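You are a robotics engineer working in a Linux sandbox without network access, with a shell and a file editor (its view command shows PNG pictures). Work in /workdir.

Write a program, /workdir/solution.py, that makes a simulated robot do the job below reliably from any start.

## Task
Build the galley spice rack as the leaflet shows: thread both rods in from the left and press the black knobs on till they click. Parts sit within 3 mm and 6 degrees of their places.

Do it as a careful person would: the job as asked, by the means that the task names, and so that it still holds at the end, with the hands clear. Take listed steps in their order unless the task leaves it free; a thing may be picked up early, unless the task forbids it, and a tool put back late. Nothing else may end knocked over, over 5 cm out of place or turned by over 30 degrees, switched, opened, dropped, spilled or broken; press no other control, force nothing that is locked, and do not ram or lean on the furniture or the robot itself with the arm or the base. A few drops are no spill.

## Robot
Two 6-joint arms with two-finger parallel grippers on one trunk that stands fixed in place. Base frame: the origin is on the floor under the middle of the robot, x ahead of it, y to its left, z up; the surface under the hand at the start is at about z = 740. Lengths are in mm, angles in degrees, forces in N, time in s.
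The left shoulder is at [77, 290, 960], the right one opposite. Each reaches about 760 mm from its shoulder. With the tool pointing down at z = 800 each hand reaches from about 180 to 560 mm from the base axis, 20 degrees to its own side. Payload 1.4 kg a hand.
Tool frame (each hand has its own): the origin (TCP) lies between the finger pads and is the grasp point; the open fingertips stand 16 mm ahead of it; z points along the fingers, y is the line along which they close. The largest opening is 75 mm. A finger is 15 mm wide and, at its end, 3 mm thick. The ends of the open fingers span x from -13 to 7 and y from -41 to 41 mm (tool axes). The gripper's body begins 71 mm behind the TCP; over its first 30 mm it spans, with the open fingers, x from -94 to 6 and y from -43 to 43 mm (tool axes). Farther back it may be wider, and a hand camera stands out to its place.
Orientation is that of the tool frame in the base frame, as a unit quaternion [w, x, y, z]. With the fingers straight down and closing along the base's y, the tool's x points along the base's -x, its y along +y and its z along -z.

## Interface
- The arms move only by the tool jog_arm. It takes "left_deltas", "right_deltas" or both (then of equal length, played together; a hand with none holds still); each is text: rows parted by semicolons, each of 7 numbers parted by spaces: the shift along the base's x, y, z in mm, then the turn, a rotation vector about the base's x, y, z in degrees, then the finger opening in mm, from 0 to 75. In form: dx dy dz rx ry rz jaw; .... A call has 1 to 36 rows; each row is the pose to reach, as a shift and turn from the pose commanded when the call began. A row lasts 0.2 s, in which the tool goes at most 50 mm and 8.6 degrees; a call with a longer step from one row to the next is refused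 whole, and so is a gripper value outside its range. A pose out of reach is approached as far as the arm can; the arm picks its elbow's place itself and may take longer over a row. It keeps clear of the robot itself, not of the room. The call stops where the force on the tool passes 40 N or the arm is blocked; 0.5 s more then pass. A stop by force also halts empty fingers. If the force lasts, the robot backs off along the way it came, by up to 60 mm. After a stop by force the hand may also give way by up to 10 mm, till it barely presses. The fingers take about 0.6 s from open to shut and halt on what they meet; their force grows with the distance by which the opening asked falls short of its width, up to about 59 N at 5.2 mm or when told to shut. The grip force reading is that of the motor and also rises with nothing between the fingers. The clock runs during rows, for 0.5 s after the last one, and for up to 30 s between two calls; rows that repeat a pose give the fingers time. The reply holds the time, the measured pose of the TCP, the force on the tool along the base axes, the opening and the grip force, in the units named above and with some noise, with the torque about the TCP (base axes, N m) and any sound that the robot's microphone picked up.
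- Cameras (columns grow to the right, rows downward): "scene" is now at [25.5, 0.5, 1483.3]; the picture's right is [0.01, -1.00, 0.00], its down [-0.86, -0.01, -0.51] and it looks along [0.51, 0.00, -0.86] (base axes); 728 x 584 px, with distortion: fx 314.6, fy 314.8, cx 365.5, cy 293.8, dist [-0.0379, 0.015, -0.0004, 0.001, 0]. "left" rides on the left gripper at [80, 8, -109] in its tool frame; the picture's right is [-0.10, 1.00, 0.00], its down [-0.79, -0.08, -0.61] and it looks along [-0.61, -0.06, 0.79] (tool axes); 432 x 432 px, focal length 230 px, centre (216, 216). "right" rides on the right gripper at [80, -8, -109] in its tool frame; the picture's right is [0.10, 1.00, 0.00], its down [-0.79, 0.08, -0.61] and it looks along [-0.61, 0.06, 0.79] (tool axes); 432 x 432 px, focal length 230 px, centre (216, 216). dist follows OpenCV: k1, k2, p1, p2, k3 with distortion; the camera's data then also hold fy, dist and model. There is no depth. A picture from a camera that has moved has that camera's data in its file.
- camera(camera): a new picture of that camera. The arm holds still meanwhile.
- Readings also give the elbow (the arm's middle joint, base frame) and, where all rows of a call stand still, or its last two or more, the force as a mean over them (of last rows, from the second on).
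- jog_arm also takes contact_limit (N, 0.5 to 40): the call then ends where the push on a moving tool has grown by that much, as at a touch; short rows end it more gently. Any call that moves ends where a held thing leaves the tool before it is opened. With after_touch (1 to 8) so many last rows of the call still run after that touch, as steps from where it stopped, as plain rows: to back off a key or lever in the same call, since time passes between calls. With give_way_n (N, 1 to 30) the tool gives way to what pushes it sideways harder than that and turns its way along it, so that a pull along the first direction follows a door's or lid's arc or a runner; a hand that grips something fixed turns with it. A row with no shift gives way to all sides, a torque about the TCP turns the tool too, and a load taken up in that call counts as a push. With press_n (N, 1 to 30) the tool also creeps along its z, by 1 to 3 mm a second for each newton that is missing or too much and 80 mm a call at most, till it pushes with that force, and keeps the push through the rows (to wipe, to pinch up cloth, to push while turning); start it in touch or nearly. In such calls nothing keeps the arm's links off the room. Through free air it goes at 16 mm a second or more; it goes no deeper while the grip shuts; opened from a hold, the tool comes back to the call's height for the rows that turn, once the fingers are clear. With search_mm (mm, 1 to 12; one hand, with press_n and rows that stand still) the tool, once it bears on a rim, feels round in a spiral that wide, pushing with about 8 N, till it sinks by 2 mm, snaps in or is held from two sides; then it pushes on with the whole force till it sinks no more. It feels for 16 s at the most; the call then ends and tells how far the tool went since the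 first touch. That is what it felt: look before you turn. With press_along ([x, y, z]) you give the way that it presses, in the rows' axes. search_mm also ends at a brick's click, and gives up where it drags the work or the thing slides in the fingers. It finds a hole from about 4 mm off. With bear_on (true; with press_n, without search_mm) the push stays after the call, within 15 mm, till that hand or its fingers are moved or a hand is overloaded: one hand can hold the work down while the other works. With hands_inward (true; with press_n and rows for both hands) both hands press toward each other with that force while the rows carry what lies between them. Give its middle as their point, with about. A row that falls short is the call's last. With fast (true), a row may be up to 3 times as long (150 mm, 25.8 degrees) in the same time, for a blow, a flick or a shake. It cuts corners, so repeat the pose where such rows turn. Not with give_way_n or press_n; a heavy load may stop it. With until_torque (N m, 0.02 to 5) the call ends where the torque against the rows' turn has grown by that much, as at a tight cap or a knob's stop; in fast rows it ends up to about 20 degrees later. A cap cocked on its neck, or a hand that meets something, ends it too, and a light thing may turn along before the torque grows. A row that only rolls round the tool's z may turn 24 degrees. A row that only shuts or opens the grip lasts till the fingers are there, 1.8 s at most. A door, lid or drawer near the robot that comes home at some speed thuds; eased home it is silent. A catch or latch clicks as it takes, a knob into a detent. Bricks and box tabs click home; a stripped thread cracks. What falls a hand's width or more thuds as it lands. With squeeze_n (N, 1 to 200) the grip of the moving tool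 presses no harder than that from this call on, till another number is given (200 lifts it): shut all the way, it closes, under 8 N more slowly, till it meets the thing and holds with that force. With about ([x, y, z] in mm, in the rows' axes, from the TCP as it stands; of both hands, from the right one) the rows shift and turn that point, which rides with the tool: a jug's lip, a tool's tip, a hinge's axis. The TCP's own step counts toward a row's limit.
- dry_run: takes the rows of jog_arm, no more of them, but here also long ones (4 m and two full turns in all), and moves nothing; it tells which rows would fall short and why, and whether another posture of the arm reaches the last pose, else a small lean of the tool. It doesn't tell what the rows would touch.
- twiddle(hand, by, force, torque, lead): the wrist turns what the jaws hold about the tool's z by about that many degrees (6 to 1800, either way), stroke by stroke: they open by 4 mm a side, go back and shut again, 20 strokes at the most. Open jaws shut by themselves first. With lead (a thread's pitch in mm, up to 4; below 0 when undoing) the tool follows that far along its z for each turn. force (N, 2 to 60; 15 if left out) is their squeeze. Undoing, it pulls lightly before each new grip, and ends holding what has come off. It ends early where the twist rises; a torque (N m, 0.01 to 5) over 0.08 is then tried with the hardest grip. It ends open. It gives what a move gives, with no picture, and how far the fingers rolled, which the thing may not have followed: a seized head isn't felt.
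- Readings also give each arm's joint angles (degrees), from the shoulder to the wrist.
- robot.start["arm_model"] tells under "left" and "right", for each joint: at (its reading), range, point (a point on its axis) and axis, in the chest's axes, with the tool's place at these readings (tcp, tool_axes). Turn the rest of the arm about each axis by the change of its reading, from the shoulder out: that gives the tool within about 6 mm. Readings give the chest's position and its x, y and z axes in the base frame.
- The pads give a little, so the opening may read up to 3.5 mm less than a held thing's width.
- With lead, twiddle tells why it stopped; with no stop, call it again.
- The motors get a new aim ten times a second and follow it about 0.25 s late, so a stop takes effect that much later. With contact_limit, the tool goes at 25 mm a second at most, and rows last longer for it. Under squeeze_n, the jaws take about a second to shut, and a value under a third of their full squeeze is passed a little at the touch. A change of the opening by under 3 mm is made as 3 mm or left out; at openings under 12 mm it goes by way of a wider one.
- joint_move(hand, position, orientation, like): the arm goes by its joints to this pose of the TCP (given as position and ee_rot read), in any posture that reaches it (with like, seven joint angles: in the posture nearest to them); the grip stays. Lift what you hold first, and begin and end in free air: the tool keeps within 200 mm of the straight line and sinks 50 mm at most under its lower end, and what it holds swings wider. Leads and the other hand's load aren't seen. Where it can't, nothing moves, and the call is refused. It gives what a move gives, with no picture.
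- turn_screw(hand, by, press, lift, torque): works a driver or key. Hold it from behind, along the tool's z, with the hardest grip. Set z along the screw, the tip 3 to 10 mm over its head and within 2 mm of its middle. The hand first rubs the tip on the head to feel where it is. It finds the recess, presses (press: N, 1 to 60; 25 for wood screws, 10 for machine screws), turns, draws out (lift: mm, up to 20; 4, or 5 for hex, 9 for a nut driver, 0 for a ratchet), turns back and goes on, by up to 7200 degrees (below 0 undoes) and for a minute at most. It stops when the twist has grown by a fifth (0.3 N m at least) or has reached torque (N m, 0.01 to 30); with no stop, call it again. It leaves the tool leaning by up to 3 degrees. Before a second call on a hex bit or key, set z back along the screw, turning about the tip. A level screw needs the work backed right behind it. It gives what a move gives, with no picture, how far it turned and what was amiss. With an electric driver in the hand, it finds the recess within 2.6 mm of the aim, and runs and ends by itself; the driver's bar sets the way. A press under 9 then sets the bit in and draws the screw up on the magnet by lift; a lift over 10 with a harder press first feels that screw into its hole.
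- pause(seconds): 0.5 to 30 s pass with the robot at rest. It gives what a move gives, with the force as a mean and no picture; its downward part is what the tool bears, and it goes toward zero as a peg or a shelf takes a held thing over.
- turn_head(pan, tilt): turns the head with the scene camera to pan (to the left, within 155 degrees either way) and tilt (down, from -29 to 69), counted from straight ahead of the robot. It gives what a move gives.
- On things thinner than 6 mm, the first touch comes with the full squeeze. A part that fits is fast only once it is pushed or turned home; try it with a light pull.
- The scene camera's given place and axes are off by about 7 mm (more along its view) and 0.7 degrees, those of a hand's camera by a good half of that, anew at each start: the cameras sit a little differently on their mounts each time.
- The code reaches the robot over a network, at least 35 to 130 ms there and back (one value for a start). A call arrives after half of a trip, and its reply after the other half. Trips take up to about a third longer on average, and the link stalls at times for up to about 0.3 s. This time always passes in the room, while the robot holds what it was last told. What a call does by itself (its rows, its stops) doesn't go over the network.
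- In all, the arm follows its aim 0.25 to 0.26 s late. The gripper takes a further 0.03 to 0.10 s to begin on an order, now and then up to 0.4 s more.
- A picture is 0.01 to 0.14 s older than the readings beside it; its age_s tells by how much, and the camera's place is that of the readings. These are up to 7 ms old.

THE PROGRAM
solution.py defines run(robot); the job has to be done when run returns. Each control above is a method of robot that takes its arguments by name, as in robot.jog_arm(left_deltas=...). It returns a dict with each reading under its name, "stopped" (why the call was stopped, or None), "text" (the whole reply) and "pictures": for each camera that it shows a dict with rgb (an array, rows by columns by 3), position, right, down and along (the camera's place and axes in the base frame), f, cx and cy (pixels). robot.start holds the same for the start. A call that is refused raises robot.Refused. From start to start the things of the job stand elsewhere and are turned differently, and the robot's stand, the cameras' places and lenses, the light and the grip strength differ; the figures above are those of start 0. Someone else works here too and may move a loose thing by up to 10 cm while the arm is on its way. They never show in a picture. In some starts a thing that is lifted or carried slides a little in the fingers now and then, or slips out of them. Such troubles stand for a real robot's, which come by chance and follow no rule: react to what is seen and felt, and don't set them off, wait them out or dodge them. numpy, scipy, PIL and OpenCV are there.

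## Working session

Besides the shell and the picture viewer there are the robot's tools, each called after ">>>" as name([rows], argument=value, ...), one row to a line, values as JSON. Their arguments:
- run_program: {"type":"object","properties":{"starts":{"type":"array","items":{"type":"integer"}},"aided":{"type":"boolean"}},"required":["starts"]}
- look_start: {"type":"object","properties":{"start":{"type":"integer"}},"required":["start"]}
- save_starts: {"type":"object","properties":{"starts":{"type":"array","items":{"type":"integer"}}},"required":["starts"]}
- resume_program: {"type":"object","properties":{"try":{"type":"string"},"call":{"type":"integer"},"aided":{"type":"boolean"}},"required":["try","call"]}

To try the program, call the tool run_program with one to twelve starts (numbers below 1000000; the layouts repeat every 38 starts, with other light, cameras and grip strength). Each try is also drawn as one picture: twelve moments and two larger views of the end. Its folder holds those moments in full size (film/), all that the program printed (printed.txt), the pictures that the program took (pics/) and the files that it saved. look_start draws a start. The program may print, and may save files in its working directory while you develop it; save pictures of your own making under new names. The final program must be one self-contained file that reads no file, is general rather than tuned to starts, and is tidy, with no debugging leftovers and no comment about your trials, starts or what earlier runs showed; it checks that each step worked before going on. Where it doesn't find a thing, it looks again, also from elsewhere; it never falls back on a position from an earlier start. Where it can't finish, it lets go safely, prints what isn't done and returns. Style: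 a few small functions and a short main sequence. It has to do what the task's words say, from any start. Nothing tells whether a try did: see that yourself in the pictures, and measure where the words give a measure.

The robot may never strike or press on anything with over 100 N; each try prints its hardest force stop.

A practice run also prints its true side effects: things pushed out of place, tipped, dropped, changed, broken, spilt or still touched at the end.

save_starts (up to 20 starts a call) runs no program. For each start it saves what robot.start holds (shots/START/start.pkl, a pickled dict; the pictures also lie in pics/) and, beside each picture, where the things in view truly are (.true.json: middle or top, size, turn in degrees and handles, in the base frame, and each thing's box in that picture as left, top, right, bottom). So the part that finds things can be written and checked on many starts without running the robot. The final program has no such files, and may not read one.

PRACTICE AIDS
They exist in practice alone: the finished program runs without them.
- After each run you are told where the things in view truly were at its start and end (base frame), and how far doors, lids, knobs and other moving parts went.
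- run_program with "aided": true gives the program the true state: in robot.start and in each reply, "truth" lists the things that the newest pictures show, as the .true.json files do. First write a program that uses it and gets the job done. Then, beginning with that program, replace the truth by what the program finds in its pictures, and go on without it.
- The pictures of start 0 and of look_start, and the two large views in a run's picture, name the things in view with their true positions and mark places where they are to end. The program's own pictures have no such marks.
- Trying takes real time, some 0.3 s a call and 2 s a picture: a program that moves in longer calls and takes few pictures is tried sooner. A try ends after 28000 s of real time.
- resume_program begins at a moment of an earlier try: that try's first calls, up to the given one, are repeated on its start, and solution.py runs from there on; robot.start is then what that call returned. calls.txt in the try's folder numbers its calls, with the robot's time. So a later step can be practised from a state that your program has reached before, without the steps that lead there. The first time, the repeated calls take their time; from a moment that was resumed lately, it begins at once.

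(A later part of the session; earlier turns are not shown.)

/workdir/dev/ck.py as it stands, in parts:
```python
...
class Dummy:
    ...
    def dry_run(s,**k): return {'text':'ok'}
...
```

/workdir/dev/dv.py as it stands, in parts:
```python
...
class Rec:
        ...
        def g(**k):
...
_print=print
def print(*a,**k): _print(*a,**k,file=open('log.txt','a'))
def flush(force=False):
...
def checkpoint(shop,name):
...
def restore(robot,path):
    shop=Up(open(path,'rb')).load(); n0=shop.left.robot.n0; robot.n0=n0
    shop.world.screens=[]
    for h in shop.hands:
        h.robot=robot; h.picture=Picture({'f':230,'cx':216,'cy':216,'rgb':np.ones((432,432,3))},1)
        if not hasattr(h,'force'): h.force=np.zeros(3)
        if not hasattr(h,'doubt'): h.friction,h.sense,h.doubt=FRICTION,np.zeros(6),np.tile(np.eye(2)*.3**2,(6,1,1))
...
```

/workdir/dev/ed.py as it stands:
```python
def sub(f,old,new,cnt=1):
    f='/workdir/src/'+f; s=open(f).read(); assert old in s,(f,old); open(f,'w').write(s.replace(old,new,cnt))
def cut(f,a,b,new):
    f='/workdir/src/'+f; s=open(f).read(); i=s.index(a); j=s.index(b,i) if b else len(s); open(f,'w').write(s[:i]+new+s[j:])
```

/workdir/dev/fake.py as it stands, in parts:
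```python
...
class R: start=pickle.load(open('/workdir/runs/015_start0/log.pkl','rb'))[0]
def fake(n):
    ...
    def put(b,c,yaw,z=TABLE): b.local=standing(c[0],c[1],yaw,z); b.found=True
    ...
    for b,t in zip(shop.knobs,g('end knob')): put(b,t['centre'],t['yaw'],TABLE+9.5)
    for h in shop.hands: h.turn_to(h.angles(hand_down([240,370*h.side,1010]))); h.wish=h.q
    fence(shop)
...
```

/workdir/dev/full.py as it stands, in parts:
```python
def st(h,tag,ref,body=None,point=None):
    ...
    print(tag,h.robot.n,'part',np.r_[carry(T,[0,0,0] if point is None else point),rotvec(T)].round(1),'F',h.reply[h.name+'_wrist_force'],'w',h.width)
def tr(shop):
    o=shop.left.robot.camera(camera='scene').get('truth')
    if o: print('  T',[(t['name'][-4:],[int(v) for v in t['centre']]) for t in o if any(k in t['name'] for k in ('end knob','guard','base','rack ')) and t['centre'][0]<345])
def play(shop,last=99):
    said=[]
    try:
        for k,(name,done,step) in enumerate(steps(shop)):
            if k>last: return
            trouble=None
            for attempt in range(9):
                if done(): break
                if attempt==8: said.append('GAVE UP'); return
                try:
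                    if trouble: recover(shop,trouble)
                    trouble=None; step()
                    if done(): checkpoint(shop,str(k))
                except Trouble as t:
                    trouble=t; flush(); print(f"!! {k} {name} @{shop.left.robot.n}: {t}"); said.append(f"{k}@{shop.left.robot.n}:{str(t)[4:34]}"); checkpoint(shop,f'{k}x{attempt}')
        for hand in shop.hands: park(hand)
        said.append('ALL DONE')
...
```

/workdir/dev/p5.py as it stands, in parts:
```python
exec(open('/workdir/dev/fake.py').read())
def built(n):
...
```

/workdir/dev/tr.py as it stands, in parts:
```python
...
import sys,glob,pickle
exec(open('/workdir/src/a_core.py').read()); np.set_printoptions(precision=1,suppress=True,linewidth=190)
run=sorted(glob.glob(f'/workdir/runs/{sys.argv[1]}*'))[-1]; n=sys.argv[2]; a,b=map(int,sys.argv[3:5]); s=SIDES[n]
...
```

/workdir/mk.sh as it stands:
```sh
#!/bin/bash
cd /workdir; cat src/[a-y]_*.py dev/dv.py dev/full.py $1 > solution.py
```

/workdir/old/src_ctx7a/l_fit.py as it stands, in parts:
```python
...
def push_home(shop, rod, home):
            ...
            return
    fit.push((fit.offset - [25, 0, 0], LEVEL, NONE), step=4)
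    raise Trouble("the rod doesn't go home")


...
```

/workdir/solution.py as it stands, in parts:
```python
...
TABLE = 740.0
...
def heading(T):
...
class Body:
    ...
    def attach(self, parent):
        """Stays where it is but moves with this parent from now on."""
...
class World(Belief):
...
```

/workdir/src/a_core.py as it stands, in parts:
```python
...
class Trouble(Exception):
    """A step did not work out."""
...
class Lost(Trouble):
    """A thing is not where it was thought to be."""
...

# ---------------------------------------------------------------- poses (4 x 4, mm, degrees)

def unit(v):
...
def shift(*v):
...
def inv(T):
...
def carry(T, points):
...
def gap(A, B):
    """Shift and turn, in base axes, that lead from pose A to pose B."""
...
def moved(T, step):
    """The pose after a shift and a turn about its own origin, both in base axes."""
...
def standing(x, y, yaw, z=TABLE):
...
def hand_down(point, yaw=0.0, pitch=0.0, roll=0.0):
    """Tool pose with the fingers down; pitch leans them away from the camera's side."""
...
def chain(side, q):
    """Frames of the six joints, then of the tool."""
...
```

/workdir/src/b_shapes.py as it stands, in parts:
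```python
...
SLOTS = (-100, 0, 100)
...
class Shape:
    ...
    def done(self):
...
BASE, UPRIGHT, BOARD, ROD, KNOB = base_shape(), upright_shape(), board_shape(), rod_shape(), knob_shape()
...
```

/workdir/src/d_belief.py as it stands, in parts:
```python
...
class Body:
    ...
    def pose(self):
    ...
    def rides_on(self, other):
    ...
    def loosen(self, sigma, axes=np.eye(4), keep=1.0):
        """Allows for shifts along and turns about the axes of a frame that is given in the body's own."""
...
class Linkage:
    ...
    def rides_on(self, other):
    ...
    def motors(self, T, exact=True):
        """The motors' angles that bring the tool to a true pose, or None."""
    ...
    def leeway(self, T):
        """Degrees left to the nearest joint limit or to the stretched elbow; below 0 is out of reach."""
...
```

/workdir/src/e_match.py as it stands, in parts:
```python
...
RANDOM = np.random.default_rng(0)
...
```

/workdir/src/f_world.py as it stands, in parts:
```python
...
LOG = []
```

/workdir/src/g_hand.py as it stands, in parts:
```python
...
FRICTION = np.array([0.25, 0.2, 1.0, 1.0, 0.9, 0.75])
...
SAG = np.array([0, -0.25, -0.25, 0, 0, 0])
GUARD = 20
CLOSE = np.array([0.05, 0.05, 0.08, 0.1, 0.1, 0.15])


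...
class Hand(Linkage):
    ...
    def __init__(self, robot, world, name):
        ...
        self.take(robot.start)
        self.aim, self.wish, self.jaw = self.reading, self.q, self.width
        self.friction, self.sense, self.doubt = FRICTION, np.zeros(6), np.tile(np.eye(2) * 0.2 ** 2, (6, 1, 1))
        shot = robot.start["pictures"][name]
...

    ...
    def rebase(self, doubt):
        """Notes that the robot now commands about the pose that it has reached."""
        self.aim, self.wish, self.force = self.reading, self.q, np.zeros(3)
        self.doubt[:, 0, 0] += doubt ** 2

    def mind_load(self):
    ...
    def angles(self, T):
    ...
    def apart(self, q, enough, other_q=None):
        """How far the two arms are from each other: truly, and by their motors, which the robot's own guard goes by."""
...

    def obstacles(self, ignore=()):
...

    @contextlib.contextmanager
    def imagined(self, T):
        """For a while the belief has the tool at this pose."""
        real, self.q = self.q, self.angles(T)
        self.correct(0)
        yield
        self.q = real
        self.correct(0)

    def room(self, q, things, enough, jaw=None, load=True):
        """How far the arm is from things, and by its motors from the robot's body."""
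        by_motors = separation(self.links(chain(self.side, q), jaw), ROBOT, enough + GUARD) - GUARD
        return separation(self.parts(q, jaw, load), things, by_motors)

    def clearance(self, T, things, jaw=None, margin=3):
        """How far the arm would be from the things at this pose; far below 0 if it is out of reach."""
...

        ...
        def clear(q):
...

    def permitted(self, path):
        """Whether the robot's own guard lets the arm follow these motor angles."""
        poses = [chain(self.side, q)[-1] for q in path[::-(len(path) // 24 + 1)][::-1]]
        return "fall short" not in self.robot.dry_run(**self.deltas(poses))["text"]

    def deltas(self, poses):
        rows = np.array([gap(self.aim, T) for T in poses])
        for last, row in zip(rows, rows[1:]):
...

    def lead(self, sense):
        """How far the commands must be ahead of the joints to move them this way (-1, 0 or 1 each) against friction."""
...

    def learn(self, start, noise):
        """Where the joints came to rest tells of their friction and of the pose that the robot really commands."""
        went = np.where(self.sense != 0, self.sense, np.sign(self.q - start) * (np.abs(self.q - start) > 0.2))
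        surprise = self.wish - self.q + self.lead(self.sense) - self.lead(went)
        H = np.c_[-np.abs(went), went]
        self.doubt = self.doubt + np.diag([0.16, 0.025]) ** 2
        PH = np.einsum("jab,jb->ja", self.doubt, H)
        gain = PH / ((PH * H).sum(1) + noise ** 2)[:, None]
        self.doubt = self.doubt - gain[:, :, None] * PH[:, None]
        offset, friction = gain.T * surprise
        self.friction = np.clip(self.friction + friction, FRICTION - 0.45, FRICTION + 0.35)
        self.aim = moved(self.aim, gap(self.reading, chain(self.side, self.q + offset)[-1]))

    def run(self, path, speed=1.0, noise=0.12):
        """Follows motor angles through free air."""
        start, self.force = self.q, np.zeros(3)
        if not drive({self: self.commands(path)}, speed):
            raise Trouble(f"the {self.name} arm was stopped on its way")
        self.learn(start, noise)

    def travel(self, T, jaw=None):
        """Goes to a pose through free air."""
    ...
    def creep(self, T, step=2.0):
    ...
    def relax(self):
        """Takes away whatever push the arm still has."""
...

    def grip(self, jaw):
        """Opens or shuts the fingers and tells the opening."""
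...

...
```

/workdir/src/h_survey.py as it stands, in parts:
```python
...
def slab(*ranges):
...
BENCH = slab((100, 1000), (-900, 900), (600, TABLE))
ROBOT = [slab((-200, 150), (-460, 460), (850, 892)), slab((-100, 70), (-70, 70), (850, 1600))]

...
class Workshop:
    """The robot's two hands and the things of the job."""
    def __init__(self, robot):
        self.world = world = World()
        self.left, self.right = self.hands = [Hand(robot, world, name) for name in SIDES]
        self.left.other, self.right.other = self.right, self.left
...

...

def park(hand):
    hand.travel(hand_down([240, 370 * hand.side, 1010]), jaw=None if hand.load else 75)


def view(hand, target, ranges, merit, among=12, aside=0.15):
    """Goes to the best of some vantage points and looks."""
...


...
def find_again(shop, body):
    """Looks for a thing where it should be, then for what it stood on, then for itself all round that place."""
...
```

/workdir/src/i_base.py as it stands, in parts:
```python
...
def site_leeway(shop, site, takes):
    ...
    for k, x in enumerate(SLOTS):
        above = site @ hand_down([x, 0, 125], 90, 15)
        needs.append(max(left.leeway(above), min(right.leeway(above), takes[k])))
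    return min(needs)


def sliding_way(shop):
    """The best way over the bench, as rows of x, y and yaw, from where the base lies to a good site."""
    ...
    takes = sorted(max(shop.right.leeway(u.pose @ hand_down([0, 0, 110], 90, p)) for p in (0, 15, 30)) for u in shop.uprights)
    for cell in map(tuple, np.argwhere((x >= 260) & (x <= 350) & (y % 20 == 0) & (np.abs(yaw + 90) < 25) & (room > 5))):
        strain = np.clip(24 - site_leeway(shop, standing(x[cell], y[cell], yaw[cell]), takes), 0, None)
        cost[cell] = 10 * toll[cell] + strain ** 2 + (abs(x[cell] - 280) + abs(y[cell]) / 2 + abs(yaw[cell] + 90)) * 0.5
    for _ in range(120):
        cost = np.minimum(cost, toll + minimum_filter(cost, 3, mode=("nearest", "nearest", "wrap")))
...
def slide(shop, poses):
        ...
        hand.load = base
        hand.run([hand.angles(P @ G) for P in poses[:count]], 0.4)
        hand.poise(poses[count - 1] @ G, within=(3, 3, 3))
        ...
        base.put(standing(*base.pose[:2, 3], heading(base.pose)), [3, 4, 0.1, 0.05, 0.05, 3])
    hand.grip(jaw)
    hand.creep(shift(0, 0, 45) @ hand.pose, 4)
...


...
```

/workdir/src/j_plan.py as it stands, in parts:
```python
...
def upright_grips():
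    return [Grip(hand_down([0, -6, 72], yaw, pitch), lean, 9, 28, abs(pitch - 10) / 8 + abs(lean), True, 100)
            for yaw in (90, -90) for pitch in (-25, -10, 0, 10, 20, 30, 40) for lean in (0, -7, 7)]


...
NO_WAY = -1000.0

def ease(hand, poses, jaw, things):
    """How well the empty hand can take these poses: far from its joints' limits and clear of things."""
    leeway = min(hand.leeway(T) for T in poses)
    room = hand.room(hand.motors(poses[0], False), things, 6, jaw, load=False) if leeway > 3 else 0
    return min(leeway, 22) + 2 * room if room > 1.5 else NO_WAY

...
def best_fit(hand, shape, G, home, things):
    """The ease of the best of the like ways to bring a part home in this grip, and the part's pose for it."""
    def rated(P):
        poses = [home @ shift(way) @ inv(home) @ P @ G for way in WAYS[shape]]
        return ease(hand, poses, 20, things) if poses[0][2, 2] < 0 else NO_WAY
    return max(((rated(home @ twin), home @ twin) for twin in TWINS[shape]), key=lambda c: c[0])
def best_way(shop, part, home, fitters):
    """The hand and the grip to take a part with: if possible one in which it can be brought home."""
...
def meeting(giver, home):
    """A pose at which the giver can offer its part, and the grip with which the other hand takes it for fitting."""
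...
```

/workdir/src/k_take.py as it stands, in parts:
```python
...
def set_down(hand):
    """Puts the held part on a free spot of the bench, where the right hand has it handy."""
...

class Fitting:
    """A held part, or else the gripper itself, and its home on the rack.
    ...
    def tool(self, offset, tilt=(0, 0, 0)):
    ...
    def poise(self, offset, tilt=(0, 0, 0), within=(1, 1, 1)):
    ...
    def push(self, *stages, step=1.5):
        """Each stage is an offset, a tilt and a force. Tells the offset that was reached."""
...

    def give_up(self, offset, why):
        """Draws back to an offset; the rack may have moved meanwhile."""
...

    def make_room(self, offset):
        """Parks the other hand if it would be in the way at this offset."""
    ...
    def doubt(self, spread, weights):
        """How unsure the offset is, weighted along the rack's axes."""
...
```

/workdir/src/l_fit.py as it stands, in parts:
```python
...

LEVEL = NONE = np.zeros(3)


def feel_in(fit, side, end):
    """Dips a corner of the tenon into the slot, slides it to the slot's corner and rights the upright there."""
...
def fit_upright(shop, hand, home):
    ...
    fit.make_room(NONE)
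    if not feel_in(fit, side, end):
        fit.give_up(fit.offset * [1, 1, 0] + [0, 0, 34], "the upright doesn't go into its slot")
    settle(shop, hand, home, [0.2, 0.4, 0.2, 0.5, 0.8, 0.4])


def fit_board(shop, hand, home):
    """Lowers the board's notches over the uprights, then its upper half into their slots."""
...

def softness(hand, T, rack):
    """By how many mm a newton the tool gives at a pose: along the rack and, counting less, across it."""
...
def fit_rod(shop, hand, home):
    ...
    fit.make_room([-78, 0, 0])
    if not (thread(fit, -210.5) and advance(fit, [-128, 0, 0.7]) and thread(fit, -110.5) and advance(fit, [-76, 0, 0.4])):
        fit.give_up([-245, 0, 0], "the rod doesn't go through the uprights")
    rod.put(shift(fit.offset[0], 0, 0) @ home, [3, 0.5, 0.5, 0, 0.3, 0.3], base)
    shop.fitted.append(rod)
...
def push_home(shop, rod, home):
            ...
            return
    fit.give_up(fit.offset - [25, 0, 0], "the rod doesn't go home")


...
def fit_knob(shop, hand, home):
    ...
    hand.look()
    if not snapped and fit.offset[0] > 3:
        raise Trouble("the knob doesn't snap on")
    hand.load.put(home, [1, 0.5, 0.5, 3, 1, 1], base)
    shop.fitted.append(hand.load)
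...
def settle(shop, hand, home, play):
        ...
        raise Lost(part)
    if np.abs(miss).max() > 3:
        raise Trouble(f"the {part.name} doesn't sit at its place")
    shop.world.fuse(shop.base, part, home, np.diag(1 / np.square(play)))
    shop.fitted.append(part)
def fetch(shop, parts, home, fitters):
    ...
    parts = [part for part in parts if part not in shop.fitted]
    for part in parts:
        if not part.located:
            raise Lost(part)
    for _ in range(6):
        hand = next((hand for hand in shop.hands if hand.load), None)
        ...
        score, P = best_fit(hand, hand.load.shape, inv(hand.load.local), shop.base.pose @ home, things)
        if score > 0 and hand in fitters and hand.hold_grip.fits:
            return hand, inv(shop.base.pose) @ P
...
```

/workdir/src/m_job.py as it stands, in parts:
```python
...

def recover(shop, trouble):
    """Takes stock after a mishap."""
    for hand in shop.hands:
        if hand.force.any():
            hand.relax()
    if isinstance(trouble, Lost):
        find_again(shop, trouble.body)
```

```bash
cd /workdir && python3 - <<'E'
exec(open('dev/ed.py').read())
# --- learning the commanded pose
sub('g_hand.py','''        self.aim, self.wish, self.force = self.reading, self.q, np.zeros(3)
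        self.doubt[:, 0, 0] += doubt ** 2
''','''        self.aim, self.wish, self.force, self.drift = self.reading, self.q, np.zeros(3), np.zeros(6)
        self.doubt[:, 0, 0] += doubt ** 2
''')
sub('g_hand.py','''        self.aim, self.wish, self.jaw = self.reading, self.q, self.width
''','''        self.aim, self.wish, self.jaw, self.drift = self.reading, self.q, self.width, np.zeros(6)
''')
cut('g_hand.py','    def learn(','    def run(','''    def learn(self, start, noise):
        """Where the joints came to rest tells of their friction and of the pose that the robot really commands,
        unless something was in their way."""
        went = np.where(self.sense != 0, self.sense, np.sign(self.q - start) * (np.abs(self.q - start) > 0.2))
        surprise = self.wish - self.q + self.lead(self.sense) - self.lead(went)
        H = np.c_[-np.abs(went), went]
        self.doubt = self.doubt + np.diag([0.16, 0.025]) ** 2
        PH = np.einsum("jab,jb->ja", self.doubt, H)
        variance = (PH * H).sum(1) + noise ** 2
        if (np.abs(surprise) > 1 + 4 * np.sqrt(variance)).any():
            return
        gain = PH / variance[:, None]
        offset, friction = gain.T * surprise
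        self.friction = np.clip(self.friction + friction, FRICTION - 0.45, FRICTION + 0.35)
        step = gap(self.reading, chain(self.side, self.q + offset)[-1])
        if self.doubt[:, 0, 0].min() < 0.4:
            step = np.clip(self.drift + step, -DRIFT, DRIFT) - self.drift
            self.drift = self.drift + step
        self.aim, self.doubt = moved(self.aim, step), self.doubt - gain[:, :, None] * PH[:, None]

''')
sub('g_hand.py','GUARD = 20\n','GUARD = 20\nDRIFT = np.array([5, 5, 7, 1.5, 1.5, 1.5])\n')
cut('g_hand.py','    def permitted(','    def deltas(','''    def permitted(self, path):
        """Whether the robot's own guard lets the arm follow these motor angles."""
        led = [q + self.lead(np.sign(q - before)) for before, q in zip([self.q, *path], path)]
        poses = [chain(self.side, q)[-1] for q in led[::-(len(led) // 24 + 1)][::-1]]
        return "fall short" not in self.robot.dry_run(**self.deltas(poses))["text"]

''')
sub('g_hand.py','''    def grip(self, jaw):''','''    def back_off(self):
        """Makes a short move to where there is more room, if the arm has got too near to something."""
        things = self.obstacles()

        def room(T):
            return min(self.clearance(T, things, margin=0), self.apart(self.angles(T), 60) - 30) if self.leeway(T) > 0 else -99
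        now = room(self.pose)
        ways = [way for way in unit(RANDOM.normal(0, 1, (40, 3))) if room(shift(10 * way) @ self.pose) > now]
        if now < 8 and ways:
            self.creep(max((shift(35 * way) @ self.pose for way in ways), key=room), 20)

    def grip(self, jaw):''')
sub('h_survey.py','''slab((-100, 70), (-70, 70), (850, 1600))]''','''slab((-100, 70), (-70, 70), (850, 1600)),
         slab((-20, 125), (235, 365), (892, 1020)), slab((-20, 125), (-365, -235), (892, 1020))]''')
sub('h_survey.py','hand_down([240, 370 * hand.side, 1010])','hand_down([280, 370 * hand.side, 1010], 0, 10)')
sub('i_base.py','''(x >= 260) & (x <= 350)''','''(x >= 270) & (x <= 360)''')
sub('i_base.py','''        cost[cell] = 10 * toll[cell] + strain ** 2 + (abs(x[cell] - 280) + abs(y[cell]) / 2 + abs(yaw[cell] + 90)) * 0.5
''','''        aside = abs(x[cell] - 320) + 4 * max(300 - x[cell], 0) + abs(y[cell]) / 2 + abs(yaw[cell] + 90)
        cost[cell] = 10 * toll[cell] + strain ** 2 + aside / 2
''')
E
cat > dev/p6.py <<'E'
# offline feasibility of every step with the site that sliding_way chooses
exec(open('/workdir/dev/fake.py').read())
def desc(sc,hand,g): return f'{hand.name[0]}{sc:.0f}'
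for n in map(int,sys.argv[1:]):
    shop=fake(n); t=time.process_time(); w=sliding_way(shop); shop.base.local=standing(*w[-1]); out=[f'{w[-1].round(0)} {time.process_time()-t:.0f}s']
    def step(parts,home,fitters):
        parts=[p for p in parts if p not in shop.fitted]; H=shop.base.pose@home
        (sc,hand,g),part=max(((best_way(shop,p,H,fitters),p) for p in parts),key=lambda c:c[0][0])
        s=desc(sc,hand,g)
        part.put(inv(g.pose),np.zeros(6),hand); hand.load=part
        if hand not in fitters or best_fit(hand,part.shape,g.pose,H,hand.obstacles())[0]<0 or not g.fits:
            if part.shape is KNOB: s+='*relay'
            else:
                T,gg=meeting(hand,H); s+='*NOMEET' if T is None else '*'
        hand.load=None; part.put(home,np.zeros(6),shop.base); shop.fitted.append(part); out.append(s)
    for x in SLOTS[::-1]: step(shop.uprights,shift(x,.7,18),shop.hands)
    out.append('B'); step([shop.board],shift(0,28,18),shop.hands); out.append('R')
    for z in (46,78): step(shop.rods,shift(4,-28,z),[shop.left])
    out.append('K')
    for z in (46,78):
        try: G=pressing_pose(shop.left,shop.base,[-109.5,-28,z],0); out.append(f'p{softness(shop.left,shop.base.pose@G,shop.base):.1f}')
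        except NoWay: out.append('NOPRESS')
        step(shop.knobs,standing(116,-28,180,z),[shop.right])
    print(n,' '.join(out),flush=True)
E
sed -i 's/hand_down(\[240,370\*h.side,1010\])/hand_down([280,370*h.side,1010],0,10)/' dev/fake.py
(python3 dev/p6.py $(seq 0 2 37) > /tmp/p6a.txt 2>&1 &) ; timeout 570 python3 dev/p6.py $(seq 1 2 37) > /tmp/p6b.txt 2>&1; sleep 5; cat /tmp/p6a.txt /tmp/p6b.txt | sort -n
```

```text
0 [320.   0. -90.] 5s l34 l34 l34 B l23 R l24 l22 K p2.7 r26 p2.3 r22
1 [320. -20. -90.] 5s l29 l34 l34 B l27 R l27 l24 K p2.8 r26 p2.2 r25
2 [320.   0. 270.] 6s l33 l34 l33 B l4 R r21* r15* K p3.2 r25 p2.3 r22
3 [320.   0. -82.] 5s l31 l34 l33 B r13 R r18* r13* K p3.2 r17 p2.0 r5
4 [320. -60. 270.] 5s r26 l34 l34 B l30 R l27 l20 K p3.6 r21 p2.3 r17
5 [320.   0. -82.] 5s l31 l34 l32 B r25 R r15* r11* K p3.2 r27 p2.0 r25
6 [ 300. -100.  -90.] 5s r25 l24 l33 B r28 R l27 r19* K p3.2 r26 p2.3 r22
7 [300. -20. 270.] 5s l18 l33 l33 B l25 R l26 l25 K p2.5 r23 p2.2 r18
8 [320. -60. -90.] 5s l-66*NOMEET l34 l34 B l28 R l27 l16 K p3.1 r27 p2.3 r20
9 [310. -60. -82.] 5s r27 l34 l33 B l31 R l28 l27 K p2.9 r27 p2.3 r20
10 [300. -20. -90.] 5s l18 l33 l33 B l23 R l26 r19* K p2.5 r27 p2.2 r22
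11 [320.   0. 270.] 5s l34 l34 l34 B l30 R l24 l21 K p2.6 r12 p2.1 r8
12 [320.   0. -90.] 6s l34 l34 l34 B r25 R l24 l21 K p3.2 r25 p2.3 r22
13 [310. -20. -90.] 5s l28 l33 l32 B l29 R l27 l24 K p2.6 r23 p2.2 r17
14 [320.   0. -90.] 5s l33 l34 l34 B l28 R l25 l24 K p2.7 r20 p2.3 r11
15 [ 270. -100.  -82.] 4s r20 l30 l32 B l29 R l28 l27 K p4.7 r21 p2.9 r22
16 [320.   0. -82.] 5s l31 l34 l33 B l32 R l28 l27 K p3.2 r26 p2.0 r23
17 [320.   0. 270.] 5s l33 r27 l27 B r25 R r15* r11* K p3.2 r25 p2.3 r22
18 [320.   0. 270.] 5s l34 l34 l34 B l28 R r16* r13* K p3.2 r25 p2.3 r22
19 [350. -40. -98.] 4s l31 l34 l34 B l27 R l23 l24 K p3.8 r26 p2.6 r23
20 [310. -40. -98.] 5s l-65*NOMEET l33 l34 B l26 R l26 l22 K p3.4 r19 p2.4 r17
21 [320.   0. -90.] 5s l34 l34 l30 B l16 R l24 r15* K p3.2 r26 p2.3 r-3*relay
22 [320.   0. -90.] 6s l34 l34 l34 B l17 R l24 l24 K p2.6 r24 p2.3 r2*relay
23 [320.   0. -90.] 5s l34 l34 l34 B l28 R l26 l26 K p2.7 r26 p2.4 r22
24 [320.   0. -90.] 5s l34 l34 l34 B l17 R l24 l17 K p2.7 r22 p2.3 r22
25 [320.   0. -90.] 5s l34 l34 l34 B r21 R l24 r14* K p3.2 r25 p2.3 r-2*relay
26 [320. -60. -90.] 5s l12 l34 l34 B l32 R l28 l27 K p3.6 r22 p2.3 r15
27 [320.   0. -90.] 6s l34 l34 l34 B r22 R l24 l16 K p2.7 r22 p2.3 r15
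28 [320.   0. -90.] 5s l34 l34 l33 B r-11* R r15* r11* K p3.2 r25 p2.3 r16
29 [310.   0. -90.] 5s l33 l32 l32 B l28 R l26 l22 K p2.5 r22 p2.1 r22
30 [320.   0. 270.] 5s l34 l34 l34 B r26 R l26 l21 K p2.7 r25 p2.3 r22
31 [320.   0. -90.] 5s l34 l34 l34 B l28 R l24 l21 K p3.2 r26 p2.3 r16
32 [ 320. -140.  -98.] 5s r33 r24 l34 B r30 R r15* r10* K p3.8 r27 p2.6 r22
33 [320.   0. -90.] 5s l34 l34 l34 B l29 R l24 l21 K p2.7 r23 p2.3 r22
34 [320.   0. -90.] 5s l34 l34 l27 B l23 R r15* r11* K p3.2 r25 p2.3 r15
35 [ 320. -100.  270.] 5s r27 l33 l34 B r29 R r17* r14* K p3.7 r26 p2.4 r-2*relay
36 [320.   0. -82.] 5s l31 l34 l33 B l24 R l27 l27 K p3.2 r25 p2.0 r22
37 [320. -20. -90.] 5s l29 l34 l34 B l30 R l27 l24 K p3.3 r26 p2.2 r22
```

```bash
cd /workdir && python3 - <<'E'
exec(open('dev/ed.py').read())
sub('i_base.py','''        above = site @ hand_down([x, 0, 125], 90, 15)
''','''        above = site @ hand_down([x, 0, 125], 90, min(0.4 * (carry(site, [x, 0, 0])[0] - 296), 20))
''')
sub('j_plan.py','for pitch in (-25, -10, 0, 10, 20, 30, 40) for lean','for pitch in (-20, -10, -5, 0, 5, 10, 15, 20, 30) for lean')
sub('j_plan.py','abs(pitch - 10) / 8 + abs(lean), True, 100)','abs(pitch - 5) / 8 + abs(lean), True, 100)')
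E
(python3 dev/p6.py 4 6 8 10 20 26 32 0 2> /dev/null > /tmp/p6a.txt &) ; timeout 570 python3 dev/p6.py 7 9 13 15 19 35 37 1 3 > /tmp/p6b.txt 2>&1; sleep 5; cat /tmp/p6a.txt /tmp/p6b.txt | sort -n
```

```text
0 [320.   0. -82.] 5s l33 l34 l34 B l23 R l27 l28 K p3.2 r26 p2.0 r21
1 [340. -20. -90.] 5s l32 l34 l34 B l26 R l26 r14* K p3.0 r26 p2.3 r25
3 [320.   0. -82.] 5s l33 l34 l31 B r13 R r18* r13* K p3.2 r17 p2.0 r5
4 [320. -60. 270.] 5s r25 l34 l34 B l29 R l27 l20 K p3.6 r22 p2.3 r17
6 [ 320. -100.  -98.] 5s r27 l33 l34 B r28 R l28 r19* K p3.6 r26 p2.5 r22
7 [290.  20. 278.] 5s l34 l34 l33 B l24 R l24 l22 K p3.0 r20 p1.9 r17
8 [320. -60. -90.] 5s r11 l34 l34 B l28 R l28 l16 K p3.1 r27 p2.3 r19
9 [310. -60. -82.] 5s r27 l34 l34 B l31 R l28 l28 K p2.9 r26 p2.3 r20
10 [310.   0. -82.] 5s l32 l34 l34 B l23 R l27 r19* K p3.1 r27 p2.0 r22
13 [300.   0. -82.] 5s l33 l34 l33 B l29 R l26 l25 K p3.1 r23 p2.0 r20
15 [ 270. -100.  -82.] 4s r20 l30 l34 B l28 R l27 l27 K p4.7 r21 p2.9 r21
19 [350. -40. -98.] 4s l30 l34 l34 B l27 R l24 l24 K p3.8 r26 p2.6 r23
20 [320. -20. -82.] 5s l29 l34 l34 B l26 R l28 l28 K p3.3 r21 p2.1 r20
26 [320. -60. -90.] 5s r17 l34 l34 B l32 R l28 l28 K p3.6 r22 p2.3 r15
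32 [ 320. -140.  -98.] 5s r33 r26 l34 B r29 R r15* r11* K p3.8 r27 p2.6 r23
35 [ 330. -100.  270.] 5s r32 l33 l34 B r30 R r17* r14* K p3.8 r27 p2.4 r-2*relay
37 [340. -20. -90.] 5s l32 l34 l34 B l30 R l27 l25 K p3.4 r26 p2.3 r22
```

```bash
cd /workdir && python3 - <<'E'
exec(open('dev/ed.py').read())
cut('k_take.py','    def give_up(','    def make_room(','''    @contextlib.contextmanager
    def or_back(self, offset):
        """If anything goes wrong, draws straight back to an offset; the rack may have moved meanwhile."""
        try:
            yield
        except Trouble:
            if self.part.rides_on(self.hand):
                self.push((np.where(offset, offset, self.offset), LEVEL, NONE), step=3)
            self.rack.loosen([3, 3, 0, 0, 0, 1.5])
            raise

''')
sub('k_take.py','''class Fitting:''','''LEVEL = NONE = np.zeros(3)


class Fitting:''')
sub('l_fit.py','''LEVEL = NONE = np.zeros(3)


''','')
sub('l_fit.py','''    if not feel_in(fit, side, end):
        fit.give_up(fit.offset * [1, 1, 0] + [0, 0, 34], "the upright doesn't go into its slot")
''','''    with fit.or_back([0, 0, 34]):
        require(feel_in(fit, side, end), "the upright doesn't go into its slot")
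''')
cut('l_fit.py','def fit_board(','def softness(','''def lower(fit, start, goal, spots, within):
    """Lowers a part from one height to another. Where it catches, it is lifted and tried at the next spot."""
    for spot in spots:
        fit.poise([*spot, start], within=within)
        if fit.push(([*spot, goal], LEVEL, NONE), step=2)[2] < goal + 4:
            return True
        fit.push(([*fit.offset[:2], start + 2], LEVEL, NONE), step=2.5)
    return False


def fit_board(shop, hand, home):
    """Lowers the board's notches over the uprights, then its upper half into their slots."""
    fit = Fitting(hand, shop.base, home, [0, 0, 30])
    hand.travel(fit.tool([0, 0, 100]))
    fit.watch(shop.base, [0.5, 1, 0.2, 0, 1, 3], 0.8)
    fit.make_room(NONE)
    with fit.or_back([0, 0, 104]):
        require(lower(fit, 89, 73, [(0, 0), (0, 0), (1.5, 0), (-1.5, 0)], (0.8, 1.2, 1.5)), "the back board catches on the uprights")
        fit.push(([fit.offset[0] / 2, 0, 50], LEVEL, NONE), step=3)
        require(lower(fit, 47, 32, [(0, 0), (0, 1.2), (0, -1.2), (0, 0)], (1.2, 0.5, 1.5)), "the back board misses its slots")
        if fit.push((fit.offset * [1, 1, 0], LEVEL, NONE), step=2.5)[2] > 1.5:
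            fit.push(*[(fit.offset * [1, 1, 0], [twist, twist, 0], [0, 0, -4]) for twist in (1, -1, 0)])
        require(fit.offset[2] < 2.5, "the back board doesn't go home")
    settle(shop, hand, home, [0.4, 0.4, 0.2, 0.5, 0.2, 0.2])


''')
sub('l_fit.py','''    if not (thread(fit, -210.5) and advance(fit, [-128, 0, 0.7]) and thread(fit, -110.5) and advance(fit, [-76, 0, 0.4])):
        fit.give_up([-245, 0, 0], "the rod doesn't go through the uprights")
''','''    with fit.or_back([-245, 0, 0]):
        require(thread(fit, -210.5) and advance(fit, [-128, 0, 0.7]) and thread(fit, -110.5), "the rod misses a hole")
        advance(fit, [-79, 0, 0.4])
''')
sub('l_fit.py','''    fit.give_up(fit.offset - [25, 0, 0], "the rod doesn't go home")
''','''    fit.push((fit.offset - [25, 0, 0], LEVEL, NONE), step=4)
    raise Trouble("the rod doesn't go home")
''')
sub('l_fit.py','''    if not snapped and fit.offset[0] > 3:
        raise Trouble("the knob doesn't snap on")
''','''    require(snapped or fit.offset[0] < 3, "the knob doesn't snap on")
''')
sub('l_fit.py','''    if np.abs(miss).max() > 3:
        raise Trouble(f"the {part.name} doesn't sit at its place")
''','''    require(np.abs(miss).max() < 3, f"the {part.name} doesn't sit at its place")
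''')
sub('a_core.py','''# ---------------------------------------------------------------- poses''','''def require(condition, complaint):
    if not condition:
        raise Trouble(complaint)


# ---------------------------------------------------------------- poses''')
sub('j_plan.py','''def ease(hand, poses, jaw, things):''','''def ease(hand, poses, jaw, things, least=1.5):''')
sub('j_plan.py','''    room = hand.room(hand.motors(poses[0], False), things, 6, jaw, load=False) if leeway > 3 else 0
    return min(leeway, 22) + 2 * room if room > 1.5 else NO_WAY''','''    room = hand.room(hand.motors(poses[0], False), things, 6, jaw, load=False) if leeway > least + 1.5 else NO_WAY
    return min(leeway, 22) + 2 * room if room > least else NO_WAY''')
sub('j_plan.py','''        return ease(hand, poses, 20, things) if poses''','''        return ease(hand, poses, 20, things, -2 if hand.load else 1.5) if poses''')
sub('l_fit.py','if score > 0 and hand in fitters','if score > NO_WAY and hand in fitters')
sub('l_fit.py','''    for part in parts:
        if not part.located:
            raise Lost(part)
''','')
cut('m_job.py','def recover(',None,'''def recover(shop, trouble):
    """Takes stock after a mishap: gets the hands clear and looks for whatever is missing."""
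    for hand in shop.hands:
        if hand.force.any():
            hand.relax()
        hand.back_off()
    if shop.surveyed:
        if isinstance(trouble, Lost):
            find_again(shop, trouble.body)
        for body in shop.world.bodies:
            if not body.located:
                find_again(shop, body)


def persist(shop, done, step):
    """Tries a step until it is done. Gives the last trouble if it never is."""
    trouble = None
    for _ in range(8):
        try:
            if trouble:
                recover(shop, trouble)
            if not done():
                step()
            require(done(), "it did not work out")
            return None
        except (Trouble, shop.robot.Refused) as error:
            trouble = error
            LOG.append(('trouble', error)); HOOK(shop, error)
    return trouble


def withdraw(shop):
    """Puts down what the hands still hold and takes them clear."""
    for hand in shop.hands:
        if hand.load:
            persist(shop, lambda: not hand.load, lambda: set_down(hand))
    for hand in shop.hands:
        persist(shop, lambda: True, lambda: None)
        with contextlib.suppress(Trouble):
            park(hand)


def build(shop):
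    todo = list(steps(shop))
''')
E
grep -n "lambda: add\|yield" src/m_job.py | head -3
```

```text
20:    yield "find the parts", lambda: shop.surveyed, lambda: survey(shop)
22:        yield "set an upright", has(1 + k), lambda: add(shop, shop.uprights, shift(x, 0.7, 18), shop.hands, fit_upright)
23:    yield "slide in the back board", has(4), lambda: add(shop, [shop.board], shift(0, 28, 18), shop.hands, fit_board)
```

```bash
cd /workdir && python3 - <<'E'
exec(open('dev/ed.py').read())
cut('m_job.py','def persist(',None,'''def persist(shop, done, step):
    """Tries a step until it is done. Gives the last trouble if it never is."""
    trouble = None
    for _ in range(8):
        try:
            if trouble:
                recover(shop, trouble)
            if not done():
                step()
            return require(done(), "the step did not work out")
        except (Trouble, shop.robot.Refused) as error:
            trouble = error
            HOOK(shop, error)
    return trouble


def withdraw(shop):
    """Puts down what the hands still hold and takes them clear."""
    for hand in shop.hands:
        persist(shop, lambda: not hand.load, lambda: set_down(hand))
    for hand in shop.hands:
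        persist(shop, lambda: parked(hand), lambda: park(hand))


def build(shop):
    todo = steps(shop)
    for name, done, step in todo:
        trouble = persist(shop, done, step)
        HOOK(shop, None)
        if trouble:
            print(f"Stopped: {trouble}. Not done:", ", ".join([name] + [later[0] for later in todo]))
            break
    withdraw(shop)


def run(robot):
    build(Workshop(robot))
''')
cut('h_survey.py','def park(','def view(','''def parking(hand):
    return hand_down([280, 370 * hand.side, 1010], 0, 10)


def parked(hand):
    return np.linalg.norm(gap(hand.pose, parking(hand))) < 25


def park(hand):
    if not parked(hand):
        hand.travel(parking(hand), jaw=None if hand.load else 75)


''')
sub('h_survey.py','''        self.world = world = World()
''','''        self.robot, self.world = robot, (world := World())
''')
cut('i_base.py','''        hand.run([hand.angles(P @ G)''','''    hand.grip(jaw)''','''        with contextlib.suppress(Trouble):
            hand.run([hand.angles(P @ G) for P in poses[:count]], 0.4)
            hand.poise(poses[count - 1] @ G, within=(3, 3, 3))
            hand.creep(shift(0, 0, TABLE - poses[0][2, 3]) @ hand.goal)
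        hand.load, base.found = None, True
        base.attach(None)
        base.put(standing(*base.pose[:2, 3], heading(base.pose)), [3, 4, 0.1, 0.05, 0.05, 3])
''')
s=open('dev/dv.py').read()
s=s.replace("    shop.world.screens=[]\n","    shop.world.screens=[]; shop.robot=robot\n").replace("        if not hasattr(h,'force')","        if not hasattr(h,'drift'): h.drift=np.zeros(6)\n        if not hasattr(h,'force')")
s=s[:s.index('def st(')]
open('dev/dv.py','w').write(s)
open('dev/full.py','w').write('''def tr(shop):
    o=shop.left.robot.camera(camera='scene').get('truth')
    if o: print('  T',[(t['name'][-4:],[int(v) for v in t['centre']]) for t in o if any(k in t['name'] for k in ('end knob','guard','base','rack ')) and t['centre'][0]<385])
STEP=[0,0]; SAID=[]; LAST=[99]
class Enough(Exception): pass
def HOOK(shop,t):
    k,n=STEP[0],shop.left.robot.n
    if t is None:
        if n!=shop.left.robot.n0: checkpoint(shop,str(k))
        STEP[:]=[k+1,0]
        if k>=LAST[0]: raise Enough
    else:
        flush(); print(f"!! {k} @{n}: {t}"); SAID.append(f"{k}@{n}:{str(t)[4:36]}"); checkpoint(shop,f'{k}x{STEP[1]}'); STEP[1]+=1
def play(shop,last=99):
    LAST[0]=last
    try: build(shop); SAID.append('END%d'%len(shop.fitted))
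    except Enough: pass
    finally: _print('; '.join(SAID),shop.left.robot.n)
''')
E
./mk.sh dev/e19.py && python3 -c "
import ast;ast.parse(open('solution.py').read())" && python3 -m pyflakes solution.py 2>/dev/null | head
```

```text
(no output)
```

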